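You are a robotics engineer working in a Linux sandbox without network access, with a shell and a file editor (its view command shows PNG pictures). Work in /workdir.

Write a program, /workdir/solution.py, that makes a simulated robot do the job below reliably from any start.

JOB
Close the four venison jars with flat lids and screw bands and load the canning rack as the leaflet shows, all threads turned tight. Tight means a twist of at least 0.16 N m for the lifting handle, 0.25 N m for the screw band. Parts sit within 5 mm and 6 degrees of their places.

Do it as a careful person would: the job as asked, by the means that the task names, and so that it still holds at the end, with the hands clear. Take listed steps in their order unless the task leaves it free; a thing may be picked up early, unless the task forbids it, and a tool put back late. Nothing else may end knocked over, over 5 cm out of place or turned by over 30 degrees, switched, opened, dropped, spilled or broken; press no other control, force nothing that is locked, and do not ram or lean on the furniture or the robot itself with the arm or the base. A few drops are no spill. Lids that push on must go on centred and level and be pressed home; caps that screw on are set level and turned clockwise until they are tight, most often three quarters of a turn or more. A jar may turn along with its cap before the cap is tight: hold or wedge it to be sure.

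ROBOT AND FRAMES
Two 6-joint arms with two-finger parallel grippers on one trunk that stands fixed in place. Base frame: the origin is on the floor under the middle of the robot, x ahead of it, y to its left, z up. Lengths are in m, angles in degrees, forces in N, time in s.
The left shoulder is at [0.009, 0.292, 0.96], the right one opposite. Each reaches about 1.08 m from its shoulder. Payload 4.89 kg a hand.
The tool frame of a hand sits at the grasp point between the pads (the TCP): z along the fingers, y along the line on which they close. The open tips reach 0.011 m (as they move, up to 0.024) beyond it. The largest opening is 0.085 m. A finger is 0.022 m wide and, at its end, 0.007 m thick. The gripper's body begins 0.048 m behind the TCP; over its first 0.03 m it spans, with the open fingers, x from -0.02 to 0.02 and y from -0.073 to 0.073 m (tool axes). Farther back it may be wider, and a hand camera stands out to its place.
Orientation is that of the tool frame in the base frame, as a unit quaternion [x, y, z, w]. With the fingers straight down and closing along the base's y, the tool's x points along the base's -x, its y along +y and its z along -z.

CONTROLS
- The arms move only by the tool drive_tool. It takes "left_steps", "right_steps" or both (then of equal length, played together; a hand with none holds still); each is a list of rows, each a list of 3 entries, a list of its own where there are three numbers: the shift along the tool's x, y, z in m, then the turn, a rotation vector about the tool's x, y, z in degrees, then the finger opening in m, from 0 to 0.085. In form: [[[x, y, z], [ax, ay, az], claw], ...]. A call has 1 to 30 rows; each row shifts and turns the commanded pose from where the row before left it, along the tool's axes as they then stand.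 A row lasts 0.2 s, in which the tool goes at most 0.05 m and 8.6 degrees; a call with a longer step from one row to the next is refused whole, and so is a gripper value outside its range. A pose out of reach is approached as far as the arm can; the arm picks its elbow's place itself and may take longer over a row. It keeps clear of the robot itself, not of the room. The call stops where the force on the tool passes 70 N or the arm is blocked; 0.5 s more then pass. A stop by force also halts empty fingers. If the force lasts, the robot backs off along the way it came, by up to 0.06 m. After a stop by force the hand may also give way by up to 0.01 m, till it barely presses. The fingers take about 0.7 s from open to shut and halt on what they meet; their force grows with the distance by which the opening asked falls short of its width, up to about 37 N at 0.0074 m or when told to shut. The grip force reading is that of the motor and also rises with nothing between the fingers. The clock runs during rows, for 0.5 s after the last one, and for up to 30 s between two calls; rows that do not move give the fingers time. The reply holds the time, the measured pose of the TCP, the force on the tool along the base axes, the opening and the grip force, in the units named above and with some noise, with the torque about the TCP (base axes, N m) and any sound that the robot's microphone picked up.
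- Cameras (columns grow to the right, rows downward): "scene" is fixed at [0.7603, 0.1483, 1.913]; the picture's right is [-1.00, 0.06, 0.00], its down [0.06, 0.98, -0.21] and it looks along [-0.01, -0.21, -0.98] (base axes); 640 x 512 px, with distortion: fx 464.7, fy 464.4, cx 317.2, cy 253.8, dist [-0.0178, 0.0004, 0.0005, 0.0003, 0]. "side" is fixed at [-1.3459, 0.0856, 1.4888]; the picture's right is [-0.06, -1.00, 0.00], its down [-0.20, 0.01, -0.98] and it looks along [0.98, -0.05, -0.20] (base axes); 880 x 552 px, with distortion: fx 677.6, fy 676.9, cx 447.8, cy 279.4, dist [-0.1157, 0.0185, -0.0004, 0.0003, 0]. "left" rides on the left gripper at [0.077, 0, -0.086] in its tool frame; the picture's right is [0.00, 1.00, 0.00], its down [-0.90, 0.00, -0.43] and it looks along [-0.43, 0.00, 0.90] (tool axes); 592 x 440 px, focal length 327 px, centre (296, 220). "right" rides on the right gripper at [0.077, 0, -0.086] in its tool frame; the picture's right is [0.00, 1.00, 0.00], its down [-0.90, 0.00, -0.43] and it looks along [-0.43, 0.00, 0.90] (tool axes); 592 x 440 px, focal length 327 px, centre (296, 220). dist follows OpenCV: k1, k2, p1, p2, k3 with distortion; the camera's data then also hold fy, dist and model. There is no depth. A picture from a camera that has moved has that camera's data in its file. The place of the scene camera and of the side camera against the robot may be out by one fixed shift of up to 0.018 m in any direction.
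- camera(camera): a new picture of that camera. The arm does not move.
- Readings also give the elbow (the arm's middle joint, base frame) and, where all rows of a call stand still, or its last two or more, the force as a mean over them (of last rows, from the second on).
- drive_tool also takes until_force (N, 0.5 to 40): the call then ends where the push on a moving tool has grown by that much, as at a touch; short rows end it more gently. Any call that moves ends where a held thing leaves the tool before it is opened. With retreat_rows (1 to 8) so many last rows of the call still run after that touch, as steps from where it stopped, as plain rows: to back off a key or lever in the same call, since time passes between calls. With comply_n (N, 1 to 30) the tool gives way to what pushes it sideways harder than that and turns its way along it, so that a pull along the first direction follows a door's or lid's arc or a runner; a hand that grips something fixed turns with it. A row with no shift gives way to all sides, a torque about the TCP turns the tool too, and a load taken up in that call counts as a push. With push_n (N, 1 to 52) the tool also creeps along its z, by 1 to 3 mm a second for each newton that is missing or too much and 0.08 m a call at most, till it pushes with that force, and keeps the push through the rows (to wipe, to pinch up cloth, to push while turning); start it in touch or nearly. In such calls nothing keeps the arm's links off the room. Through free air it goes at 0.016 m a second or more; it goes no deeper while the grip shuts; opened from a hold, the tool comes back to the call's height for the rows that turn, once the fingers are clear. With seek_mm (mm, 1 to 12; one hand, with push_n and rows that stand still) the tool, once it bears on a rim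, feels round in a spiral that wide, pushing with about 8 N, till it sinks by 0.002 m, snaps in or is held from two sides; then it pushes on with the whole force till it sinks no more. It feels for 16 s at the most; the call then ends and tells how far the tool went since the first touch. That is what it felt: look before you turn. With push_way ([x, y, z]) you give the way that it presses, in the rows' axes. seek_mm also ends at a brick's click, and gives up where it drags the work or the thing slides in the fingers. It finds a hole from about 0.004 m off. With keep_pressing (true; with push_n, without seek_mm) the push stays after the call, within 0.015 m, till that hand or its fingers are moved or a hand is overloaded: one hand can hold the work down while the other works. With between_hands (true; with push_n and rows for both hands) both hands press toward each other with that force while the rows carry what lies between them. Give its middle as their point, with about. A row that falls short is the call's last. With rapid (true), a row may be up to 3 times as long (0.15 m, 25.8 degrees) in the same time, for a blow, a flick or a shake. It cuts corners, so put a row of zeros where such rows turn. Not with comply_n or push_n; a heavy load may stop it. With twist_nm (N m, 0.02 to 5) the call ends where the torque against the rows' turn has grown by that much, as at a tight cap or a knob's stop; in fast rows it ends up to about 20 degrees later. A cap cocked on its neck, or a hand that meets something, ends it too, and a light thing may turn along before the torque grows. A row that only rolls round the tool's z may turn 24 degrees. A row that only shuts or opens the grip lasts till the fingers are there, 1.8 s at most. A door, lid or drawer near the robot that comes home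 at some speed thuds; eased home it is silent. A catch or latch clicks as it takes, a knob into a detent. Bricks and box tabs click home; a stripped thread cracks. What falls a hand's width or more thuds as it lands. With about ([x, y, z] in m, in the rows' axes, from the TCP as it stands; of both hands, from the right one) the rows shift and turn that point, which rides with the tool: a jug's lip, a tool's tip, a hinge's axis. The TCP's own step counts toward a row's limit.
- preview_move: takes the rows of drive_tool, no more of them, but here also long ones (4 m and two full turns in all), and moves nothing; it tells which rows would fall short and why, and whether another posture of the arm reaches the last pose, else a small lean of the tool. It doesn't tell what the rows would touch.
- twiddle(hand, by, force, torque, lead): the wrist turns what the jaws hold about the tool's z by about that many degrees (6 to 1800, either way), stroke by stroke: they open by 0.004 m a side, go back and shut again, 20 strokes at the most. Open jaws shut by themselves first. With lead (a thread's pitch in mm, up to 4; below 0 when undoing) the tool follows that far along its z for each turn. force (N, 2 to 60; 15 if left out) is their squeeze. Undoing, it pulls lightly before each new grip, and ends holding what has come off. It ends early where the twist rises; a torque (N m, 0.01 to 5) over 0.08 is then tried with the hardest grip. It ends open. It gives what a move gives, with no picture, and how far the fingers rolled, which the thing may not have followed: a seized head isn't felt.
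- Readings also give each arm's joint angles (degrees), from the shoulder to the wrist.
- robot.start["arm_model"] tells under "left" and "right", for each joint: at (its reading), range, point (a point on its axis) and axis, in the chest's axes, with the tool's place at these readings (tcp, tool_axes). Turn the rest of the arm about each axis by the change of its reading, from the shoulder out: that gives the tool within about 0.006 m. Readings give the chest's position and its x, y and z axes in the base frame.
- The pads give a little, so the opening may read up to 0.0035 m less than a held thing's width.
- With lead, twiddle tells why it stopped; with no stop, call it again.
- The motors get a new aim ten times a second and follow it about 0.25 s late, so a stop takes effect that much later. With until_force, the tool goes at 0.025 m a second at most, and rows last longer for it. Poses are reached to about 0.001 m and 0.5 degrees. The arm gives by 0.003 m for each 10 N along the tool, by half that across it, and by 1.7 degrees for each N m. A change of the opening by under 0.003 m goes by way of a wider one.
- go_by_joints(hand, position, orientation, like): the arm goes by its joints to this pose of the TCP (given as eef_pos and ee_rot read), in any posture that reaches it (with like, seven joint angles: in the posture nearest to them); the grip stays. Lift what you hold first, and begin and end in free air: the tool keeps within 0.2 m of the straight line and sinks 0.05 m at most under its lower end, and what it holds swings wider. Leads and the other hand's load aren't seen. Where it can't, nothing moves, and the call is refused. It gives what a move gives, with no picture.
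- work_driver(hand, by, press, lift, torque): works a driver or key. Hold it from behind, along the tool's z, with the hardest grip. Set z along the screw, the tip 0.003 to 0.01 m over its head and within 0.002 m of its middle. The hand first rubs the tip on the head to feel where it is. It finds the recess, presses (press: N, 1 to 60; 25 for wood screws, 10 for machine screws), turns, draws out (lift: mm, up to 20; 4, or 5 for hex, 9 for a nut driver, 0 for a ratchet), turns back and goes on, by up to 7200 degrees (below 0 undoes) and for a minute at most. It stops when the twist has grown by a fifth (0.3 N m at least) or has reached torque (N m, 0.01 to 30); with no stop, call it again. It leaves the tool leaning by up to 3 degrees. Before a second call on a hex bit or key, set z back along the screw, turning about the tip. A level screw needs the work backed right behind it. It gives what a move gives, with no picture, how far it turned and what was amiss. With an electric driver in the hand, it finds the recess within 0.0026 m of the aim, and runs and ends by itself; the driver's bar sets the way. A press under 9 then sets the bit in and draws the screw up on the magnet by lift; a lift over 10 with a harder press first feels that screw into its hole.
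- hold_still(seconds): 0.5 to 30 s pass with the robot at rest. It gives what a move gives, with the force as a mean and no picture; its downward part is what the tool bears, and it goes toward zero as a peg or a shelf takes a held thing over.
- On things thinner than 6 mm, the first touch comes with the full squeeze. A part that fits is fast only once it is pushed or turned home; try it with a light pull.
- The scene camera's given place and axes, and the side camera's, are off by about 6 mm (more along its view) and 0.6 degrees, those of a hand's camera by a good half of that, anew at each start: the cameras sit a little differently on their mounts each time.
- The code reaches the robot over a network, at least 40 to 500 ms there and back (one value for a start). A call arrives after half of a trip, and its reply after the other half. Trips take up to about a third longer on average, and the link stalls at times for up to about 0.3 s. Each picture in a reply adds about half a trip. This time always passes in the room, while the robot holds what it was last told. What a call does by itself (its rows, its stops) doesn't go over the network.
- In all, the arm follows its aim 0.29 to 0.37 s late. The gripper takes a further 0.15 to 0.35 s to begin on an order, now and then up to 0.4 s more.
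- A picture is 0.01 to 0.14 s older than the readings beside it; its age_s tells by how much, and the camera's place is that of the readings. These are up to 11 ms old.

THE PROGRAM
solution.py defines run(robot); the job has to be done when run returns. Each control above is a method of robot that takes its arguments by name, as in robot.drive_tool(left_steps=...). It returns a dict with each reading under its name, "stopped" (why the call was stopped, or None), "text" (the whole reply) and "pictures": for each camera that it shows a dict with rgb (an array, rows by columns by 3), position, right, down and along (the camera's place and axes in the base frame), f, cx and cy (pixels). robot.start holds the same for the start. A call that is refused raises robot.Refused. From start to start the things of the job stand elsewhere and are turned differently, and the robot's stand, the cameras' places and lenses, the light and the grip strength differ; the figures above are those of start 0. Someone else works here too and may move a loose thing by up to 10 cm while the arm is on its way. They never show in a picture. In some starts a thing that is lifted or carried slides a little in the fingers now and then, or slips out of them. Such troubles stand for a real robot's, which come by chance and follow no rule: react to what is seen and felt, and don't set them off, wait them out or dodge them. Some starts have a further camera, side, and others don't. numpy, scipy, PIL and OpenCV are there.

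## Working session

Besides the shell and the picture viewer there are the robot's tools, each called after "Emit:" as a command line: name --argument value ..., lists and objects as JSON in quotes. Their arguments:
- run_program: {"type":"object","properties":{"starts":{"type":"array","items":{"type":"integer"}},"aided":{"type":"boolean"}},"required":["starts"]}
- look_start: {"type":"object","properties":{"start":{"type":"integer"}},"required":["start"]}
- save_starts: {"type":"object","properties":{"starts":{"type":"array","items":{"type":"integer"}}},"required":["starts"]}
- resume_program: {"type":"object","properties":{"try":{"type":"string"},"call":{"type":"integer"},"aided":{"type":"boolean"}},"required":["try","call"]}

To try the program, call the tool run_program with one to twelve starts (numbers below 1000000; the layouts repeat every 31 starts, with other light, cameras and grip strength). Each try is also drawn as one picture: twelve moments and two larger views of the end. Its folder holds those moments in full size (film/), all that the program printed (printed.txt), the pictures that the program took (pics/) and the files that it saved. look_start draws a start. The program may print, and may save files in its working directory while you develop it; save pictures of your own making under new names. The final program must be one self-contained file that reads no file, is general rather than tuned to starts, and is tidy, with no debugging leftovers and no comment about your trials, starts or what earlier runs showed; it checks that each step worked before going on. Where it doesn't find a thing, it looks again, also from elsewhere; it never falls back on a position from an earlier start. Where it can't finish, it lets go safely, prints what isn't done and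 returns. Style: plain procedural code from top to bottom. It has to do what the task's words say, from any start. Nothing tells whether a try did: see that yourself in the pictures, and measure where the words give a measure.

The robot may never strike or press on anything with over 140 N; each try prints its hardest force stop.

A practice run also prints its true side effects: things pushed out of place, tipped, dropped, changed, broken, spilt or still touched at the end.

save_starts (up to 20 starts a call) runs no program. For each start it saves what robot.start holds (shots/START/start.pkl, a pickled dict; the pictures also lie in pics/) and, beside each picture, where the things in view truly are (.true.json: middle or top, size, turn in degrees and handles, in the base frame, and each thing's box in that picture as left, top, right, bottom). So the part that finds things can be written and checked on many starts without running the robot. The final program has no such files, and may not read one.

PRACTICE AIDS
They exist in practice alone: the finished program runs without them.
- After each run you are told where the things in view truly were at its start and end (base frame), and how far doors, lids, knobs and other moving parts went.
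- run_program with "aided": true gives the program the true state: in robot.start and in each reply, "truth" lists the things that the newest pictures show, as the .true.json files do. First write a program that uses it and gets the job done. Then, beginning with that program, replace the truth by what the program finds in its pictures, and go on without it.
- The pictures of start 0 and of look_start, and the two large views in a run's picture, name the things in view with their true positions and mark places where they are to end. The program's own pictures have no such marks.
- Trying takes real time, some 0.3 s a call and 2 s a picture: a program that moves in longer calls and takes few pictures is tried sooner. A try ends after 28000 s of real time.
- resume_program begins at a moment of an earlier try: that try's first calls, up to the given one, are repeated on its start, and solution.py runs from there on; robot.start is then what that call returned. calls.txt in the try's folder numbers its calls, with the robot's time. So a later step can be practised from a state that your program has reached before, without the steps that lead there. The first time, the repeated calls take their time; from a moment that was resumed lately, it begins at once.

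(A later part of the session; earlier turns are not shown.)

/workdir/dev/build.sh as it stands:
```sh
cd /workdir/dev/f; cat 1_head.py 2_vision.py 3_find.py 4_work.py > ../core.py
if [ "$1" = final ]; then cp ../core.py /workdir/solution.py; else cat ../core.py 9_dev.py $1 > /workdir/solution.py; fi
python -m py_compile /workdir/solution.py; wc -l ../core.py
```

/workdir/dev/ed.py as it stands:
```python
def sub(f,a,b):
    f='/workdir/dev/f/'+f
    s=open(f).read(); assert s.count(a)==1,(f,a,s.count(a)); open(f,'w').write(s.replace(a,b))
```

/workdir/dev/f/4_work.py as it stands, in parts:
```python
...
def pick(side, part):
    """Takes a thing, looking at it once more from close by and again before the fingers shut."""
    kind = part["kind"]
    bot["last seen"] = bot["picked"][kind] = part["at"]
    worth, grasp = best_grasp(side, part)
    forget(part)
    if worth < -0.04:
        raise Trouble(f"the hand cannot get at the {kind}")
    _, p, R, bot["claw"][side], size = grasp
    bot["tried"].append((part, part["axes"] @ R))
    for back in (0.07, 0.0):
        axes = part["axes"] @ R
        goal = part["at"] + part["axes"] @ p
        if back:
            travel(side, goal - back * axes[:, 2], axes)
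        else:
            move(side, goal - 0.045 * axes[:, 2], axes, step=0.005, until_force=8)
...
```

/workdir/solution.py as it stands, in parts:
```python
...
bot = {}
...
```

Emit:
run_program --starts '[35,42,45,55,56,58,59,60]' --aided true

```text
start 35: the program ran to its end; ended at 733 s after 330 calls; force stops 0; side effects: none; picture: runs/044_start35/film.png
truly, at the start (base frame, m): canning rack middle [0.667, 0.0, 0.938], turned -43.0 degrees; venison jar middle [0.495, 0.127, 0.96], turned -28.0 degrees; flat lid middle [0.953, -0.084, 0.932], turned -31.0 degrees; venison jar middle [0.614, 0.179, 0.96], turned 30.0 degrees; flat lid middle [1.026, -0.128, 0.932], turned -31.0 degrees; venison jar middle [0.51, 0.261, 0.96], turned 83.0 degrees; flat lid middle [0.907, -0.159, 0.932], turned -31.0 degrees; venison jar middle [0.679, 0.311, 0.96], turned 146.0 degrees; flat lid middle [0.98, -0.204, 0.932], turned -31.0 degrees; lifting handle middle [0.824, 0.074, 0.923], turned 31.0 degrees; screw band middle [0.752, -0.166, 0.922], turned -63.0 degrees; screw band middle [0.811, -0.234, 0.922], turned -41.0 degrees; screw band middle [0.876, -0.318, 0.922], turned 151.0 degrees; screw band middle [0.806, -0.089, 0.922], turned -41.0 degrees
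truly, at the end (base frame, m): canning rack middle [0.667, 0.0, 0.938], turned -43.0 degrees; venison jar middle [0.669, -0.065, 0.966], turned -8.0 degrees; flat lid middle [0.668, -0.065, 1.011], turned -26.0 degrees; venison jar middle [0.731, 0.0, 0.966], turned 42.0 degrees; flat lid middle [0.602, -0.004, 1.011], turned -34.0 degrees; venison jar middle [0.664, 0.066, 0.966], turned 87.0 degrees; flat lid middle [0.731, 0.0, 1.011], turned -21.0 degrees; venison jar middle [0.602, -0.004, 0.966], turned 145.0 degrees; flat lid middle [0.666, 0.065, 1.011], turned -49.0 degrees; lifting handle middle [0.824, 0.074, 0.923], turned 31.0 degrees; screw band middle [0.752, -0.166, 0.922], turned -63.0 degrees; screw band middle [0.811, -0.234, 0.922], turned -41.0 degrees; screw band middle [0.876, -0.318, 0.922], turned 151.0 degrees; screw band middle [0.806, -0.089, 0.922], turned -41.0 degrees
[577.8] While laying a lid: the lid slipped out of the fingers.
[732.8] Not done: screwing a band on and what follows it.

start 42: the program ran to its end; ended at 1335 s after 494 calls; force stops 0; side effects: none; picture: runs/044_start42/film.png
truly, at the start (base frame, m): canning rack middle [0.644, 0.052, 0.938], turned -38.0 degrees; venison jar middle [0.46, 0.111, 0.96], turned -52.0 degrees; flat lid middle [0.938, -0.057, 0.932], turned -49.0 degrees; venison jar middle [0.554, 0.202, 0.96], turned 22.0 degrees; flat lid middle [0.994, -0.122, 0.932], turned -49.0 degrees; venison jar middle [0.478, 0.271, 0.96], turned 100.0 degrees; flat lid middle [0.871, -0.115, 0.932], turned -49.0 degrees; venison jar middle [0.639, 0.371, 0.96], turned -178.0 degrees; flat lid middle [0.927, -0.18, 0.932], turned -49.0 degrees; lifting handle middle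 [0.716, 0.206, 0.923], turned 43.0 degrees; screw band middle [0.734, -0.124, 0.922], turned -47.0 degrees; screw band middle [0.783, -0.188, 0.922], turned -47.0 degrees; screw band middle [0.847, -0.268, 0.922], turned -67.0 degrees; screw band middle [0.818, -0.033, 0.922], turned -48.0 degrees
truly, at the end (base frame, m): canning rack middle [0.644, 0.052, 0.938], turned -38.0 degrees; venison jar middle [0.651, -0.015, 0.966], turned -22.0 degrees; flat lid middle [0.651, -0.015, 1.011], turned -92.0 degrees; venison jar middle [0.709, 0.059, 0.966], turned 38.0 degrees; flat lid middle [0.579, 0.044, 1.011], turned -164.0 degrees; venison jar middle [0.636, 0.116, 0.966], turned 108.0 degrees; flat lid middle [0.71, 0.059, 1.011], turned -119.0 degrees; venison jar middle [0.579, 0.044, 0.966], turned 180.0 degrees; flat lid middle [0.636, 0.116, 1.011], turned -33.0 degrees; lifting handle middle [0.716, 0.206, 0.923], turned 43.0 degrees; screw band middle [0.734, -0.124, 0.922], turned -47.0 degrees; screw band middle [0.783, -0.188, 0.922], turned -47.0 degrees; screw band middle [0.847, -0.268, 0.922], turned -67.0 degrees; screw band middle [0.816, -0.031, 0.922], turned -49.0 degrees; kitchen scale tare button middle [0.452, 0.699, 0.933], slid to -0.0 (shut 0.0, open 0.002)
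truly, parts that move: kitchen scale tare button slides from 0 (shut) to 2 (open) mm: -0 at the start, -0 to -0 on the way, -0 at the end
[509.1] While laying a lid: the lid slipped out of the fingers.
[830.0] While laying a lid: the lid slipped out of the fingers.
[1030.0] While laying a lid: the lid slipped out of the fingers.
[1085.4] While laying a lid: the upturned lid is not between the fingers.
[1169.2] While laying a lid: the upturned lid slipped out of the fingers.
[1334.5] Not done: screwing a band on and what follows it.

start 45: the program ran to its end; ended at 1220 s after 494 calls; force stops 0; side effects: none; picture: runs/044_start45/film.png
truly, at the start (base frame, m): canning rack middle [0.609, 0.156, 0.938], turned -46.0 degrees; venison jar middle [0.429, 0.255, 0.96], turned -52.0 degrees; flat lid middle [0.865, 0.052, 0.932], turned -34.0 degrees; venison jar middle [0.545, 0.323, 0.96], turned -2.0 degrees; flat lid middle [0.936, 0.004, 0.932], turned -34.0 degrees; venison jar middle [0.435, 0.402, 0.96], turned 121.0 degrees; flat lid middle [0.816, -0.02, 0.932], turned -34.0 degrees; venison jar middle [0.559, 0.484, 0.96], turned 159.0 degrees; flat lid middle [0.887, -0.069, 0.932], turned -34.0 degrees; lifting handle middle [0.681, 0.312, 0.923], turned 43.0 degrees; screw band middle [0.657, -0.028, 0.922], turned -44.0 degrees; screw band middle [0.742, -0.097, 0.922], turned 115.0 degrees; screw band middle [0.816, -0.165, 0.922], turned -32.0 degrees; screw band middle [0.738, 0.059, 0.922], turned -45.0 degrees; steel mixing bowl middle [0.827, 0.403, 0.976], turned -45.0 degrees
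truly, at the end (base frame, m): canning rack middle [0.609, 0.156, 0.938], turned -46.0 degrees; venison jar middle [0.608, 0.09, 0.966], turned -49.0 degrees; flat lid middle [0.608, 0.09, 1.011], turned -57.0 degrees; venison jar middle [0.674, 0.155, 0.966], turned -11.0 degrees; flat lid middle [0.546, 0.157, 1.011], turned -146.0 degrees; venison jar middle [0.61, 0.221, 0.966], turned 101.0 degrees; flat lid middle [0.673, 0.155, 1.011], turned 23.0 degrees; venison jar middle [0.545, 0.158, 0.966], turned 139.0 degrees; flat lid middle [0.61, 0.221, 1.011], turned 54.0 degrees; lifting handle middle [0.681, 0.312, 0.923], turned 43.0 degrees; screw band middle [0.657, -0.028, 0.922], turned -44.0 degrees; screw band middle [0.742, -0.097, 0.922], turned 115.0 degrees; screw band middle [0.816, -0.165, 0.922], turned -32.0 degrees; screw band middle [0.735, 0.061, 0.922], turned -47.0 degrees
[476.1] While laying a lid: the lid slipped out of the fingers.
[529.9] While laying a lid: the lid is not between the fingers.
[651.4] While laying a lid: the lid slipped out of the fingers.
[767.7] While laying a lid: the lid slipped out of the fingers.
[878.4] While laying a lid: the lid slipped out of the fingers.
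[937.8] While laying a lid: the fingers did not close on the upturned lid.
[1219.5] Not done: screwing a band on and what follows it.

start 55: the program ran to its end; ended at 2225 s after 599 calls; force stops 0; side effects: none; picture: runs/044_start55/film.png
truly, at the start (base frame, m): canning rack middle [0.655, 0.06, 0.938], turned -44.0 degrees; venison jar middle [0.451, 0.129, 0.96], turned -56.0 degrees; flat lid middle [0.931, -0.06, 0.932], turned -59.0 degrees; venison jar middle [0.54, 0.179, 0.96], turned 15.0 degrees; flat lid middle [0.975, -0.134, 0.932], turned -59.0 degrees; venison jar middle [0.489, 0.271, 0.96], turned 67.0 degrees; flat lid middle [0.855, -0.105, 0.932], turned -59.0 degrees; venison jar middle [0.662, 0.386, 0.96], turned -171.0 degrees; flat lid middle [0.9, -0.179, 0.932], turned -59.0 degrees; lifting handle middle [0.716, 0.206, 0.923], turned 43.0 degrees; screw band middle [0.71, -0.101, 0.922], turned -44.0 degrees; screw band middle [0.772, -0.21, 0.922], turned -43.0 degrees; screw band middle [0.837, -0.269, 0.922], turned 123.0 degrees; screw band middle [0.785, -0.031, 0.922], turned -51.0 degrees; steel mixing bowl middle [0.863, 0.297, 0.976], turned -45.0 degrees
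truly, at the end (base frame, m): canning rack middle [0.655, 0.06, 0.938], turned -44.0 degrees; venison jar middle [0.654, -0.006, 0.966], turned -35.0 degrees; flat lid middle [0.729, -0.049, 0.921], turned -72.0 degrees; venison jar middle [0.72, 0.063, 0.966], turned 27.0 degrees; flat lid middle [0.653, 0.125, 1.011], turned -46.0 degrees; venison jar middle [0.652, 0.125, 0.966], turned 70.0 degrees; flat lid middle [0.72, 0.064, 1.011], turned -48.0 degrees; venison jar middle [0.59, 0.06, 0.966], turned -180.0 degrees; flat lid middle [0.654, -0.006, 1.011], turned -44.0 degrees; lifting handle middle [0.716, 0.206, 0.923], turned 43.0 degrees; screw band middle [0.708, -0.102, 0.922], turned -43.0 degrees; screw band middle [0.772, -0.21, 0.922], turned -43.0 degrees; screw band middle [0.837, -0.269, 0.922], turned 123.0 degrees; screw band middle [0.788, -0.027, 0.922], turned -52.0 degrees
[583.2] While laying a lid: the lid slipped out of the fingers.
[638.9] While laying a lid: the upturned lid is not between the fingers.
[719.7] While laying a lid: the upturned lid slipped out of the fingers.
[1017.7] While laying a lid: the lid slipped out of the fingers.
[1089.5] While laying a lid: the lid is not between the fingers.
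[1156.1] While laying a lid: the lid is not between the fingers.
[1227.0] While laying a lid: the lid is not between the fingers.
[1283.3] While laying a lid: the right arm met something on its way.
[1293.1] While laying a lid: the hand cannot get at the lid.
[1327.9] While laying a lid: the hand cannot get at the lid.
[1362.3] While laying a lid: the hand cannot get at the lid.
[1397.2] While laying a lid: the hand cannot get at the lid.
[1432.1] While laying a lid: the hand cannot get at the lid.
[1467.0] While laying a lid: the hand cannot get at the lid.
[1501.5] While laying a lid: the hand cannot get at the lid.
[1533.3] While laying a lid: the hand cannot get at the lid.
[1566.6] While laying a lid: the hand cannot get at the lid.
[1601.5] While laying a lid: the hand cannot get at the lid.
[1636.5] While laying a lid: the hand cannot get at the lid.
[1669.3] While laying a lid: the hand cannot get at the lid.
[1701.8] While laying a lid: the hand cannot get at the lid.
[1732.6] While laying a lid: the hand cannot get at the lid.
[1765.4] While laying a lid: the hand cannot get at the lid.
[1800.0] While laying a lid: the hand cannot get at the lid.
[1835.0] While laying a lid: the hand cannot get at the lid.
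[1869.8] While laying a lid: the hand cannot get at the lid.
[1904.7] While laying a lid: the hand cannot get at the lid.
[1939.6] While laying a lid: the hand cannot get at the lid.
[1974.6] While laying a lid: the hand cannot get at the lid.
[2009.4] While laying a lid: the hand cannot get at the lid.
[2044.3] While laying a lid: the hand cannot get at the lid.
[2079.2] While laying a lid: the hand cannot get at the lid.
[2114.1] While laying a lid: the hand cannot get at the lid.
[2149.0] While laying a lid: the hand cannot get at the lid.
[2224.6] Not done: laying a lid and what follows it.

start 56: the program ran to its end; ended at 1626 s after 526 calls; force stops 0; side effects: none; picture: runs/044_start56/film.png
truly, at the start (base frame, m): canning rack middle [0.622, 0.098, 0.938], turned -45.0 degrees; venison jar middle [0.411, 0.176, 0.96], turned -37.0 degrees; flat lid middle [0.889, -0.032, 0.932], turned -50.0 degrees; venison jar middle [0.501, 0.227, 0.96], turned 46.0 degrees; flat lid middle [0.944, -0.097, 0.932], turned -50.0 degrees; venison jar middle [0.415, 0.326, 0.96], turned 171.0 degrees; flat lid middle [0.822, -0.088, 0.932], turned -50.0 degrees; venison jar middle [0.599, 0.433, 0.96], turned 142.0 degrees; flat lid middle [0.877, -0.154, 0.932], turned -50.0 degrees; lifting handle middle [0.681, 0.242, 0.923], turned 43.0 degrees; screw band middle [0.653, -0.097, 0.922], turned -40.0 degrees; screw band middle [0.703, -0.169, 0.922], turned 43.0 degrees; screw band middle [0.8, -0.228, 0.922], turned -41.0 degrees; screw band middle [0.741, -0.023, 0.922], turned -31.0 degrees
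truly, at the end (base frame, m): canning rack middle [0.622, 0.098, 0.938], turned -45.0 degrees; venison jar middle [0.621, 0.033, 0.966], turned -25.0 degrees; flat lid middle [0.621, 0.033, 1.011], turned -60.0 degrees; venison jar middle [0.685, 0.099, 0.966], turned 53.0 degrees; flat lid middle [0.929, -0.101, 0.932], turned -49.0 degrees; venison jar middle [0.621, 0.164, 0.966], turned 167.0 degrees; flat lid middle [0.685, 0.099, 1.011], turned -37.0 degrees; venison jar middle [0.558, 0.098, 0.966], turned 126.0 degrees; flat lid middle [0.825, -0.183, 0.921], turned -76.0 degrees; lifting handle middle [0.681, 0.242, 0.923], turned 43.0 degrees; screw band middle [0.653, -0.097, 0.922], turned -40.0 degrees; screw band middle [0.703, -0.169, 0.922], turned 43.0 degrees; screw band middle [0.8, -0.234, 0.922], turned -40.0 degrees; screw band middle [0.741, -0.023, 0.922], turned -31.0 degrees; kitchen scale tare button middle [0.416, 0.735, 0.933], slid to -0.0 (shut 0.0, open 0.002)
truly, parts that move: kitchen scale tare button slides from 0 (shut) to 2 (open) mm: -0 at the start, -0 to -0 on the way, -0 at the end
[348.5] While loading a jar: the jar is no longer where it was.
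[641.0] While laying a lid: the lid slipped out of the fingers.
[785.7] While laying a lid: the lid slipped out of the fingers.
[841.0] While laying a lid: the lid is not between the fingers.
[898.1] While laying a lid: the lid is not between the fingers.
[949.2] While laying a lid: the lid is not between the fingers.
[1006.1] While laying a lid: the lid is not between the fingers.
[1073.0] While laying a lid: the fingers did not close on the lid.
[1118.5] While laying a lid: the lid is not between the fingers.
[1130.5] While laying a lid: the hand cannot get at the lid.
[1148.3] While laying a lid: the hand cannot get at the lid.
[1168.0] While laying a lid: the hand cannot get at the lid.
[1185.4] While laying a lid: the hand cannot get at the lid.
[1206.5] While laying a lid: the hand cannot get at the lid.
[1226.3] While laying a lid: the hand cannot get at the lid.
[1243.7] While laying a lid: the hand cannot get at the lid.
[1259.9] While laying a lid: the hand cannot get at the lid.
[1277.1] While laying a lid: the hand cannot get at the lid.
[1298.8] While laying a lid: the hand cannot get at the lid.
[1316.3] While laying a lid: the hand cannot get at the lid.
[1335.5] While laying a lid: the hand cannot get at the lid.
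[1354.0] While laying a lid: the hand cannot get at the lid.
[1372.3] While laying a lid: the hand cannot get at the lid.
[1393.7] While laying a lid: the hand cannot get at the lid.
[1411.8] While laying a lid: the hand cannot get at the lid.
[1431.6] While laying a lid: the hand cannot get at the lid.
[1450.5] While laying a lid: the hand cannot get at the lid.
[1467.7] While laying a lid: the hand cannot get at the lid.
[1488.2] While laying a lid: the hand cannot get at the lid.
[1508.1] While laying a lid: the hand cannot get at the lid.
[1525.3] While laying a lid: the hand cannot get at the lid.
[1545.7] While laying a lid: the hand cannot get at the lid.
[1565.3] While laying a lid: the hand cannot get at the lid.
[1584.8] While laying a lid: the hand cannot get at the lid.
[1625.7] Not done: laying a lid and what follows it.

start 58: the program ran to its end; ended at 1859 s after 601 calls; force stops 0; side effects: none; picture: runs/044_start58/film.png
truly, at the start (base frame, m): canning rack middle [0.622, 0.098, 0.938], turned -45.0 degrees; venison jar middle [0.425, 0.205, 0.96], turned -44.0 degrees; flat lid middle [0.909, -0.004, 0.932], turned -53.0 degrees; venison jar middle [0.53, 0.236, 0.96], turned 15.0 degrees; flat lid middle [0.96, -0.073, 0.932], turned -53.0 degrees; venison jar middle [0.454, 0.311, 0.96], turned 90.0 degrees; flat lid middle [0.838, -0.056, 0.932], turned -53.0 degrees; venison jar middle [0.634, 0.39, 0.96], turned 141.0 degrees; flat lid middle [0.89, -0.125, 0.932], turned -53.0 degrees; lifting handle middle [0.681, 0.242, 0.923], turned 43.0 degrees; screw band middle [0.68, -0.077, 0.922], turned -35.0 degrees; screw band middle [0.772, -0.145, 0.922], turned -62.0 degrees; screw band middle [0.807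, -0.247, 0.922], turned 155.0 degrees; screw band middle [0.752, 0.015, 0.922], turned -45.0 degrees
truly, at the end (base frame, m): canning rack middle [0.622, 0.098, 0.938], turned -45.0 degrees; venison jar middle [0.556, 0.097, 0.966], turned -41.0 degrees; flat lid middle [0.621, 0.033, 1.011], turned -125.0 degrees; venison jar middle [0.688, 0.099, 0.966], turned 21.0 degrees; flat lid middle [0.557, 0.097, 1.011], turned -100.0 degrees; venison jar middle [0.621, 0.033, 0.966], turned 86.0 degrees; flat lid middle [0.689, 0.099, 1.011], turned -43.0 degrees; venison jar middle [0.622, 0.163, 0.966], turned 130.0 degrees; flat lid middle [0.622, 0.163, 1.011], turned -39.0 degrees; lifting handle middle [0.681, 0.242, 0.923], turned 43.0 degrees; screw band middle [0.68, -0.077, 0.922], turned -35.0 degrees; screw band middle [0.772, -0.145, 0.922], turned -62.0 degrees; screw band middle [0.807, -0.247, 0.922], turned 155.0 degrees; screw band middle [0.752, 0.015, 0.922], turned -45.0 degrees
[329.5] While loading a jar: the jar is no longer where it was.
[731.7] While laying a lid: the lid slipped out of the fingers.
[805.2] While laying a lid: the fingers did not close on the upturned lid.
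[870.7] While laying a lid: the upturned lid is not between the fingers.
[947.9] While laying a lid: the upturned lid slipped out of the fingers.
[1031.8] While laying a lid: the fingers did not close on the upturned lid.
[1109.1] While laying a lid: the fingers did not close on the upturned lid.
[1184.4] While laying a lid: the fingers did not close on the upturned lid.
[1264.0] While laying a lid: the fingers did not close on the upturned lid.
[1609.7] While laying a lid: the lid slipped out of the fingers.
[1670.7] While laying a lid: the lid is not between the fingers.
[1728.7] While laying a lid: the lid is not between the fingers.
[1858.4] Not done: screwing a band on and what follows it.

start 59: the program ran to its end; ended at 2074 s after 573 calls; force stops 0; side effects: none; picture: runs/044_start59/film.png
truly, at the start (base frame, m): canning rack middle [0.574, 0.13, 0.938], turned -49.0 degrees; venison jar middle [0.378, 0.188, 0.96], turned -31.0 degrees; flat lid middle [0.849, 0.017, 0.932], turned -37.0 degrees; venison jar middle [0.45, 0.247, 0.96], turned 23.0 degrees; flat lid middle [0.918, -0.035, 0.932], turned -37.0 degrees; venison jar middle [0.397, 0.334, 0.96], turned -85.0 degrees; flat lid middle [0.796, -0.053, 0.932], turned -37.0 degrees; venison jar middle [0.454, 0.444, 0.96], turned -158.0 degrees; flat lid middle [0.865, -0.105, 0.932], turned -37.0 degrees; lifting handle middle [0.645, 0.277, 0.923], turned 43.0 degrees; screw band middle [0.64, -0.067, 0.922], turned -62.0 degrees; screw band middle [0.713, -0.12, 0.922], turned -40.0 degrees; screw band middle [0.796, -0.183, 0.922], turned -54.0 degrees; screw band middle [0.721, 0.035, 0.922], turned -37.0 degrees; steel mixing bowl middle [0.792, 0.368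, 0.976], turned -45.0 degrees; measuring jug middle [0.664, 0.693, 0.986], turned 115.0 degrees
truly, at the end (base frame, m): canning rack middle [0.574, 0.13, 0.938], turned -49.0 degrees; venison jar middle [0.57, 0.063, 0.966], turned -18.0 degrees; flat lid middle [0.57, 0.064, 1.011], turned -154.0 degrees; venison jar middle [0.64, 0.127, 0.966], turned -56.0 degrees; flat lid middle [0.87, -0.032, 0.922], turned -22.0 degrees; venison jar middle [0.578, 0.194, 0.966], turned -97.0 degrees; flat lid middle [0.641, 0.127, 1.011], turned -23.0 degrees; venison jar middle [0.51, 0.136, 0.966], turned 175.0 degrees; flat lid middle [0.579, 0.193, 1.011], turned -22.0 degrees; lifting handle middle [0.645, 0.277, 0.923], turned 43.0 degrees; screw band middle [0.64, -0.067, 0.922], turned -62.0 degrees; screw band middle [0.713, -0.12, 0.922], turned -40.0 degrees; screw band middle [0.796, -0.183, 0.922], turned -54.0 degrees; screw band middle [0.721, 0.035, 0.922], turned -37.0 degrees
[551.7] While laying a lid: the lid slipped out of the fingers.
[603.2] While laying a lid: the lid is not between the fingers.
[660.0] While laying a lid: the lid is not between the fingers.
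[844.9] While laying a lid: the lid slipped out of the fingers.
[900.1] While laying a lid: the fingers did not close on the lid.
[969.9] While laying a lid: the lid is not between the fingers.
[1033.1] While laying a lid: the lid is not between the fingers.
[1099.3] While laying a lid: the lid is not between the fingers.
[1161.1] While laying a lid: the lid is not between the fingers.
[1171.9] While laying a lid: the hand cannot get at the lid.
[1206.3] While laying a lid: the hand cannot get at the lid.
[1240.8] While laying a lid: the hand cannot get at the lid.
[1275.2] While laying a lid: the hand cannot get at the lid.
[1309.7] While laying a lid: the hand cannot get at the lid.
[1344.3] While laying a lid: the hand cannot get at the lid.
[1378.7] While laying a lid: the hand cannot get at the lid.
[1413.3] While laying a lid: the hand cannot get at the lid.
[1447.7] While laying a lid: the hand cannot get at the lid.
[1482.1] While laying a lid: the hand cannot get at the lid.
[1516.6] While laying a lid: the hand cannot get at the lid.
[1551.0] While laying a lid: the hand cannot get at the lid.
[1585.4] While laying a lid: the hand cannot get at the lid.
[1619.9] While laying a lid: the hand cannot get at the lid.
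[1654.3] While laying a lid: the hand cannot get at the lid.
[1688.8] While laying a lid: the hand cannot get at the lid.
[1723.2] While laying a lid: the hand cannot get at the lid.
[1757.7] While laying a lid: the hand cannot get at the lid.
[1792.1] While laying a lid: the hand cannot get at the lid.
[1826.6] While laying a lid: the hand cannot get at the lid.
[1861.0] While laying a lid: the hand cannot get at the lid.
[1895.5] While laying a lid: the hand cannot get at the lid.
[1929.9] While laying a lid: the hand cannot get at the lid.
[1964.4] While laying a lid: the hand cannot get at the lid.
[1998.8] While laying a lid: the hand cannot get at the lid.
[2073.7] Not done: laying a lid and what follows it.

start 60: the program ran to its end; ended at 731 s after 323 calls; force stops 0; side effects: none; picture: runs/044_start60/film.png
truly, at the start (base frame, m): canning rack middle [0.657, -0.008, 0.938], turned -45.0 degrees; venison jar middle [0.407, 0.077, 0.96], turned -33.0 degrees; flat lid middle [0.925, -0.099, 0.932], turned -39.0 degrees; venison jar middle [0.516, 0.097, 0.96], turned 47.0 degrees; flat lid middle [0.992, -0.153, 0.932], turned -39.0 degrees; venison jar middle [0.483, 0.191, 0.96], turned 77.0 degrees; flat lid middle [0.87, -0.167, 0.932], turned -39.0 degrees; venison jar middle [0.618, 0.253, 0.96], turned 174.0 degrees; flat lid middle [0.936, -0.222, 0.932], turned -39.0 degrees; lifting handle middle [0.716, 0.136, 0.923], turned 43.0 degrees; screw band middle [0.709, -0.193, 0.922], turned 26.0 degrees; screw band middle [0.793, -0.243, 0.922], turned 62.0 degrees; screw band middle [0.842, -0.343, 0.922], turned -46.0 degrees; screw band middle [0.809, -0.076, 0.922], turned -47.0 degrees
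truly, at the end (base frame, m): canning rack middle [0.657, -0.008, 0.938], turned -45.0 degrees; venison jar middle [0.657, 0.056, 0.966], turned -4.0 degrees; flat lid middle [0.657, -0.074, 1.011], turned -33.0 degrees; venison jar middle [0.722, -0.01, 0.966], turned 79.0 degrees; flat lid middle [0.592, -0.007, 1.011], turned -29.0 degrees; venison jar middle [0.592, -0.007, 0.966], turned 89.0 degrees; flat lid middle [0.721, -0.01, 1.011], turned -31.0 degrees; venison jar middle [0.657, -0.074, 0.966], turned 177.0 degrees; flat lid middle [0.657, 0.056, 1.011], turned -25.0 degrees; lifting handle middle [0.716, 0.136, 0.923], turned 43.0 degrees; screw band middle [0.709, -0.193, 0.922], turned 26.0 degrees; screw band middle [0.793, -0.243, 0.922], turned 62.0 degrees; screw band middle [0.842, -0.343, 0.922], turned -46.0 degrees; screw band middle [0.809, -0.076, 0.922], turned -47.0 degrees; kitchen scale middle [0.473, 0.729, 0.923], turned -45.0 degrees
[533.6] While laying a lid: the lid slipped out of the fingers.
[731.0] Not done: screwing a band on and what follows it.
```

```bash
cd /workdir; cp dev/final_039.py solution.py; for s in 55 56 59; do echo "=== $s"; n=$(grep -n "cannot get at" runs/044_start$s/log.txt | head -1 | cut -d: -f1); head -$((n+14)) runs/044_start$s/log.txt | tail -90 | grep -E "grasp|again|touch|PRINT|grip |FAULT|scan lid" | cut -c1-175; done
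```

```text
=== 55
[1078.5 1951]   again lid -> lid [ 0.7287 -0.0489  0.9221] az -106 tilt 13.0 e 0.77 c 1.00 err [-0.3  0.1  1.1] ttilt 14 moved [-0.1 -0.3  0.1]
[1089.5]   #406 touch<pick right {'until_force': 6} [0.7312, -0.0533, 0.949] F [-1.4, 0.3, 3.4] M [0.01, -0.18, 0.01] w 0.0681 row 12 (right hand): the force on the tool chang
[1089.5 1959]   again lid -> lid [ 0.7285 -0.0486  0.9221] az -106 tilt 13.0 e 0.77 c 1.00 err [-0.5  0.4  1.1] ttilt 14 moved [-0.3  0.3 -0. ]
[1089.5 1959] PRINT While laying a lid: the lid is not between the fingers.
[1107.0 2012]   scan lid [ 0.7287 -0.0485  0.9227] az -108 tilt 13.3 e 0.73 c 1.00 err [-0.3  0.5  1.7] ttilt 14
[1107.0 2012]   scan lid [0.7202 0.0606 1.0126] az 55 tilt 0.5 e 0.76 c 1.00 err [ 0.2 -0.4  1.6] ttilt 0
[1107.0 2012]   scan lid [ 0.6544 -0.0059  1.0128] az 106 tilt 0.5 e 0.75 c 1.00 err [0.4 0.1 1.8] ttilt 0
[1107.0 2029]   grasp lid -0.0264 gap 0.115 lean 18 to -179
[1149.6 2060]   again lid -> lid [ 0.7287 -0.0487  0.9221] az -108 tilt 13.3 e 0.74 c 1.00 err [-0.3  0.3  1.1] ttilt 14 moved [ 0.  -0.2 -0.7]
[1156.1]   #423 touch<pick right {'until_force': 6} [0.7355, -0.0438, 0.9553] F [-1.0, -0.6, 2.1] M [0.07, -0.01, 0.02] w 0.068 row 10 (right hand): the force on the tool chan
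[1156.1 2067]   again lid -> lid [ 0.7287 -0.0485  0.9219] az -108 tilt 13.3 e 0.69 c 1.00 err [-0.3  0.5  0.9] ttilt 14 moved [-0.   0.1 -0.1]
[1156.1 2067] PRINT While laying a lid: the lid is not between the fingers.
[1172.9 2121]   scan lid [ 0.7291 -0.0488  0.9211] az -104 tilt 12.5 e 0.73 c 1.00 err [0.1 0.2 0.1] ttilt 14
[1172.9 2121]   scan lid [0.7207 0.0609 1.0111] az 76 tilt 1.2 e 0.73 c 1.00 err [ 0.7 -0.1  0.1] ttilt 0
[1172.9 2121]   scan lid [ 0.6545 -0.0059  1.0115] az 133 tilt 1.6 e 0.74 c 1.00 err [0.5 0.1 0.5] ttilt 0
[1172.9 2141]   grasp lid -0.0337 gap 0.111 lean 29 to 80
[1216.7 2170]   again lid -> lid [ 0.7286 -0.0489  0.9217] az -104 tilt 12.5 e 0.77 c 1.00 err [-0.4  0.1  0.7] ttilt 14 moved [-0.6 -0.1  0.5]
[1227.0]   #443 touch<pick right {'until_force': 6} [0.7267, -0.0609, 0.9539] F [-0.6, -1.3, 1.5] M [0.04, 0.08, 0.05] w 0.0685 row 10 (right hand): the force on the tool chan
[1227.0 2179]   again lid -> lid [ 0.7287 -0.0488  0.9216] az -104 tilt 12.5 e 0.77 c 1.00 err [-0.3  0.2  0.6] ttilt 14 moved [ 0.1  0.1 -0.1]
[1227.0 2179] PRINT While laying a lid: the lid is not between the fingers.
[1244.7 2226]   scan lid [ 0.7289 -0.0489  0.9203] az -104 tilt 11.9 e 0.74 c 1.00 err [-0.1  0.1 -0.7] ttilt 14
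[1244.7 2226]   scan lid [0.7206 0.0612 1.0101] az 72 tilt 1.5 e 0.74 c 1.00 err [ 0.6  0.2 -0.9] ttilt 0
[1244.7 2226]   scan lid [ 0.6542 -0.006   1.0109] az 143 tilt 2.0 e 0.74 c 1.00 err [ 0.2  0.  -0.1] ttilt 0
[1244.7 2242]   grasp lid -0.0389 gap 0.205 lean 13 to -49
[1281.0 2266]   again lid -> lid [ 0.729  -0.0481  0.922 ] az -104 tilt 11.9 e 0.72 c 1.00 err [-0.   0.9  1. ] ttilt 14 moved [0.  0.8 1.6]
[1283.3 2268] PRINT While laying a lid: the right arm met something on its way.
[1293.1 2300]   scan lid [ 0.7289 -0.0487  0.9211] az -106 tilt 12.3 e 0.74 c 1.00 err [-0.1  0.3  0.1] ttilt 14
[1293.1 2300]   scan lid [0.7201 0.0638 1.0112] az 68 tilt 0.9 e 0.75 c 1.00 err [ 0.1 -0.2  0.2] ttilt 0
[1293.1 2300]   scan lid [ 0.6544 -0.0059  1.0117] az 134 tilt 1.5 e 0.75 c 1.00 err [0.4 0.1 0.7] ttilt 0
[1293.1 2315]   grasp lid -0.0428 gap 0.217 lean 21 to -80
[1293.1 2315] PRINT While laying a lid: the hand cannot get at the lid.
[1327.9 2356]   scan lid [ 0.7287 -0.0487  0.9212] az -106 tilt 12.2 e 0.74 c 1.00 err [-0.3  0.3  0.2] ttilt 14
[1327.9 2356]   scan lid [0.7199 0.064  1.0111] az 84 tilt 1.0 e 0.75 c 1.00 err [-0.1 -0.   0.1] ttilt 0
[1327.9 2356]   scan lid [ 0.6541 -0.0058  1.0116] az 141 tilt 1.5 e 0.76 c 1.00 err [0.1 0.2 0.6] ttilt 0
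[1327.9 2368]   grasp lid -0.0424 gap 0.216 lean 21 to -80
[1327.9 2368] PRINT While laying a lid: the hand cannot get at the lid.
=== 56
[898.1 1607]   again lid -> lid [ 0.8248 -0.1579  0.922 ] az 38 tilt 14.2 e 0.74 c 1.00 err [-0.2  0.1  1. ] ttilt 14 moved [ 0.1  0.3 -0.3]
[898.1 1607] PRINT While laying a lid: the lid is not between the fingers.
[919.5 1625]   scan lid [ 0.9448 -0.0995  0.9324] az -39 tilt 1.6 e 0.67 c 1.00 err [-0.2 -0.5  0.4] ttilt 0
[919.5 1625]   scan lid [ 0.8252 -0.1582  0.9213] az 41 tilt 14.2 e 0.61 c 1.00 err [ 0.2 -0.2  0.3] ttilt 14
[919.5 1634]   grasp lid -0.0252 gap 0.067 lean 32 to -85
[941.1 1644]   again lid -> lid [ 0.8251 -0.1578  0.9218] az 41 tilt 14.2 e 0.63 c 1.00 err [0.1 0.2 0.8] ttilt 14 moved [-0.1  0.4  0.5]
[949.2]   #328 touch<pick right {'until_force': 6} [0.8249, -0.15, 0.9437] F [-1.3, -0.1, 2.1] M [-0.03, -0.06, -0.02] w 0.0683 row 12 (right hand): the force on the tool chan
[949.2 1650]   again lid -> lid [ 0.8258 -0.159   0.922 ] az 41 tilt 14.2 e 0.70 c 1.00 err [-0.2  0.   1. ] ttilt 14 moved [ 0.7 -1.2  0.2]
[949.2 1650] PRINT While laying a lid: the lid is not between the fingers.
[963.2 1672]   scan lid [ 0.9449 -0.1007  0.9339] az -72 tilt 1.2 e 0.67 c 1.00 err [-0.1 -0.7  1.9] ttilt 0
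[963.2 1672]   scan lid [ 0.8259 -0.1595  0.9224] az 38 tilt 15.4 e 0.60 c 1.00 err [-0.1 -0.5  1.4] ttilt 14
[963.2 1691]   grasp lid -0.0334 gap 0.028 lean 57 to 25
[994.6 1710]   again lid -> lid [ 0.8253 -0.1592  0.9218] az 38 tilt 15.4 e 0.73 c 1.00 err [-0.7 -0.2  0.8] ttilt 14 moved [-0.5  0.2 -0.5]
[1006.1]   #347 touch<pick right {'until_force': 6} [0.7979, -0.1712, 0.9493] F [-0.5, 0.5, 2.5] M [-0.02, -0.05, 0.0] w 0.0685 row 9 (right hand): the force on the tool chang
[1006.1 1717]   again lid -> lid [ 0.8254 -0.1591  0.9215] az 38 tilt 15.4 e 0.73 c 1.00 err [-0.6 -0.1  0.5] ttilt 14 moved [ 0.1  0.2 -0.3]
[1006.1 1717] PRINT While laying a lid: the lid is not between the fingers.
[1027.4 1741]   scan lid [ 0.9454 -0.1001  0.9324] az -22 tilt 1.2 e 0.67 c 1.00 err [ 0.4 -0.1  0.4] ttilt 0
[1027.4 1741]   scan lid [ 0.8257 -0.1592  0.9213] az 41 tilt 14.2 e 0.61 c 1.00 err [-0.3 -0.2  0.3] ttilt 14
[1027.4 1766]   grasp lid -0.0372 gap 0.031 lean 15 to -39
[1051.2 1778]   again lid -> lid [ 0.8257 -0.1593  0.922 ] az 41 tilt 14.2 e 0.71 c 1.00 err [-0.3 -0.3  1. ] ttilt 14 moved [-0.  -0.1  0.8]
[1063.8]   #366 touch<pick right {'until_force': 6} [0.8228, -0.1626, 0.94] F [-1.1, 0.5, 5.4] M [0.05, -0.19, 0.08] w 0.0691 
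[1069.5 1790]   again lid -> lid [ 0.8256 -0.1593  0.922 ] az 41 tilt 14.2 e 0.66 c 1.00 err [-0.4 -0.3  1. ] ttilt 14 moved [-0.1  0.  -0.1]
[1073.0 1792]   grip 0.0 0.0002 22.7
[1073.0 1792] PRINT While laying a lid: the fingers did not close on the lid.
[1085.6 1822]   scan lid [ 0.929  -0.1013  0.9335] az -60 tilt 0.7 e 0.69 c 1.00 err [-0.  -0.3  1.5] ttilt 0
[1085.6 1822]   scan lid [ 0.8239 -0.1857  0.9215] az 38 tilt 12.3 e 0.59 c 1.00 err [-0.1 -0.7  0.5] ttilt 13
[1085.6 1841]   grasp lid -0.0347 gap 0.025 lean 27 to 4
[1107.7 1851]   again lid -> lid [ 0.8238 -0.1856  0.9219] az 38 tilt 12.3 e 0.67 c 1.00 err [-0.2 -0.6  0.9] ttilt 13 moved [-0.1  0.1  0.4]
[1118.5]   #388 touch<pick right {'until_force': 6} [0.8178, -0.1884, 0.9476] F [-0.1, 0.3, 0.7] M [-0.01, -0.01, 0.0] w 0.0683 row 12 (right hand): the force on the tool chan
[1118.5 1857]   again lid -> lid [ 0.8253 -0.1825  0.9219] az 38 tilt 12.3 e 0.66 c 1.00 err [0.3 0.5 0.9] ttilt 15 moved [1.5 3.1 0. ]
[1118.5 1857] PRINT While laying a lid: the lid is not between the fingers.
[1130.5 1869]   scan lid [ 0.9294 -0.101   0.9322] az -11 tilt 1.1 e 0.68 c 1.00 err [ 0.4 -0.   0.2] ttilt 0
[1130.5 1869]   scan lid [ 0.8252 -0.1829  0.9217] az 40 tilt 14.8 e 0.62 c 1.00 err [0.2 0.1 0.7] ttilt 15
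[1130.5 1878]   grasp lid -0.0525 gap 0.049 lean 32 to -86
[1130.5 1878] PRINT While laying a lid: the hand cannot get at the lid.
[1148.3 1898]   scan lid [ 0.9298 -0.101   0.9315] az -8 tilt 1.5 e 0.67 c 1.00 err [ 0.8 -0.  -0.5] ttilt 0
[1148.3 1898]   scan lid [ 0.8254 -0.1831  0.9209] az 39 tilt 14.1 e 0.60 c 1.00 err [ 0.4 -0.1 -0.1] ttilt 15
[1148.3 1917]   grasp lid -0.0534 gap 0.036 lean 24 to -80
[1148.3 1917] PRINT While laying a lid: the hand cannot get at the lid.
[1168.0 1946]   scan lid [ 0.9294 -0.101   0.932 ] az -10 tilt 1.2 e 0.68 c 1.00 err [ 0.4 -0.  -0. ] ttilt 0
[1168.0 1946]   scan lid [ 0.8251 -0.183   0.9213] az 38 tilt 14.7 e 0.60 c 1.00 err [0.1 0.  0.3] ttilt 15
=== 59
[853.5 1700]   scan lid [ 0.8735 -0.0575  0.9232] az 23 tilt 0.1 e 0.68 c 1.00 err [0.5 0.5 1.2] ttilt 0
[853.5 1715]   grasp lid -0.0004 gap 0.07 lean 33 to -9
[889.3 1730]   again lid -> lid [ 0.8733 -0.0574  0.9232] az -180 tilt 0.0 e 0.77 c 1.00 err [0.3 0.6 1.2] ttilt 0 moved [-0.2  0.1  0.1]
[897.8]   #360 touch<pick right {'until_force': 6} [0.8677, -0.0591, 0.9418] F [0.2, -0.2, -0.8] M [0.01, 0.02, -0.02] w 0.0686 row 12 (right hand): the force on the tool chan
[897.8 1735]   again lid -> lid [ 0.8774 -0.0548  0.9228] az -180 tilt 0.0 e 0.75 c 1.00 err [-0.6  0.2  0.8] ttilt 0 moved [ 4.2  2.6 -0.4]
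[900.1 1736]   grip 0.0 0.0059 39.9
[900.1 1736] PRINT While laying a lid: the fingers did not close on the lid.
[910.3 1832]   scan lid [ 0.8548 -0.0336  0.9226] az 8 tilt 0.9 e 0.75 c 1.00 err [0.8 0.4 0.6] ttilt 0
[910.3 1858]   grasp lid -0.0114 gap 0.045 lean 42 to 29
[955.0 1874]   again lid -> lid [ 0.8541 -0.0339  0.9232] az -180 tilt 0.0 e 0.78 c 1.00 err [0.1 0.1 1.2] ttilt 0 moved [-0.7 -0.2  0.6]
[965.3]   #380 touch<pick right {'until_force': 6} [0.8453, -0.0384, 0.9409] F [-1.9, -1.2, 4.1] M [-0.15, -0.1, -0.04] w 0.0687 
[969.9 1883]   again lid -> lid [ 0.8627 -0.0239  0.923 ] az -180 tilt 0.0 e 0.79 c 1.00 err [-0.3  0.1  1. ] ttilt 0 moved [ 8.6  9.9 -0.2]
[969.9 1883] PRINT While laying a lid: the lid is not between the fingers.
[989.4 1954]   scan lid [ 0.8607 -0.0314  0.9228] az 25 tilt 0.8 e 0.73 c 1.00 err [0.7 0.6 0.8] ttilt 0
[989.4 1986]   grasp lid -0.0233 gap 0.133 lean 42 to -55
[1026.6 2004]   again lid -> lid [ 0.8604 -0.0315  0.9231] az -180 tilt 0.0 e 0.77 c 1.00 err [0.4 0.5 1.1] ttilt 0 moved [-0.3 -0.1  0.3]
[1033.1]   #400 touch<pick right {'until_force': 6} [0.8518, -0.0192, 0.9488] F [-0.4, 0.5, 0.6] M [0.01, 0.07, -0.04] w 0.0685 row 12 (right hand): the force on the tool chan
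[1033.1 2009]   again lid -> lid [ 0.8619 -0.0347  0.9233] az -180 tilt 0.0 e 0.79 c 1.00 err [-0.1  0.3  1.3] ttilt 0 moved [ 1.5 -3.2  0.1]
[1033.1 2009] PRINT While laying a lid: the lid is not between the fingers.
[1044.1 2077]   scan lid [ 0.8618 -0.035   0.9232] az 24 tilt 0.3 e 0.73 c 1.00 err [-0.2  0.   1.2] ttilt 0
[1044.1 2095]   grasp lid -0.026 gap 0.04 lean 42 to 29
[1088.9 2130]   again lid -> lid [ 0.8615 -0.0352  0.9232] az -180 tilt 0.0 e 0.78 c 1.00 err [-0.5 -0.2  1.2] ttilt 0 moved [-0.3 -0.2 -0. ]
[1099.3]   #419 touch<pick right {'until_force': 6} [0.8544, -0.0386, 0.9412] F [0.2, 1.6, 2.1] M [-0.07, -0.06, 0.06] w 0.0682 row 12 (right hand): the force on the tool chan
[1099.3 2140]   again lid -> lid [ 0.8684 -0.0248  0.9231] az -180 tilt 0.0 e 0.79 c 1.00 err [-0.6  0.2  1.1] ttilt 0 moved [ 6.9 10.3 -0.1]
[1099.3 2140] PRINT While laying a lid: the lid is not between the fingers.
[1117.3 2194]   scan lid [ 0.8695 -0.0299  0.9219] az 1 tilt 1.6 e 0.73 c 1.00 err [ 0.5  0.1 -0.1] ttilt 0
[1117.3 2205]   grasp lid -0.0381 gap 0.128 lean 42 to -55
[1154.6 2231]   again lid -> lid [ 0.8691 -0.0296  0.9232] az -180 tilt 0.0 e 0.77 c 1.00 err [0.1 0.4 1.2] ttilt 0 moved [-0.4  0.3  1.3]
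[1161.1]   #435 touch<pick right {'until_force': 6} [0.8599, -0.0171, 0.9497] F [0.4, -1.2, 2.3] M [0.01, -0.07, -0.07] w 0.0685 row 11 (right hand): the force on the tool cha
[1161.1 2237]   again lid -> lid [ 0.87   -0.0317  0.9231] az -180 tilt 0.0 e 0.78 c 1.00 err [0.  0.3 1.1] ttilt 0 moved [ 1.  -2.1 -0.1]
[1161.1 2237] PRINT While laying a lid: the lid is not between the fingers.
[1171.9 2289]   scan lid [ 0.8703 -0.0315  0.9223] az 13 tilt 1.1 e 0.73 c 1.00 err [0.3 0.5 0.3] ttilt 0
[1171.9 2305]   grasp lid -0.0402 gap 0.029 lean 34 to 29
[1171.9 2305] PRINT While laying a lid: the hand cannot get at the lid.
[1206.3 2368]   scan lid [ 0.8703 -0.0315  0.9231] az -9 tilt 0.2 e 0.73 c 1.00 err [0.3 0.5 1.1] ttilt 0
[1206.3 2388]   grasp lid -0.0402 gap 0.029 lean 34 to 29
[1206.3 2388] PRINT While laying a lid: the hand cannot get at the lid.
[1240.8 2436]   scan lid [ 0.8703 -0.0314  0.9223] az 6 tilt 1.1 e 0.72 c 1.00 err [0.3 0.6 0.3] ttilt 0
[1240.8 2446]   grasp lid -0.0402 gap 0.029 lean 34 to 29
```

```bash
cd /workdir; export PYTHONPATH=$PYTHONPATH:/workdir/dev; python - <<'EOF'
from ed import sub
sub('4_work.py','''    if worth < -0.04:
        raise''','''    if worth < -0.04:
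        bot["tried"].clear()
        raise''')
EOF
bash dev/build.sh final; cp solution.py dev/final_045.py; diff dev/final_039.py solution.py; grep -c -E "truth|pickle|open\(" solution.py; awk 'length>120' solution.py | wc -l
```

```text
1248 ../core.py
858a859
>         bot["tried"].clear()
1116c1117
<     if not insert(side, above(bot["rack"]["at"], SEAT["handle"]), R, 0.010, 0.0014):
---
>     if not insert(side, above(bot["rack"]["at"], SEAT["handle"]), R, 0.010, 0.001):
0
0
```

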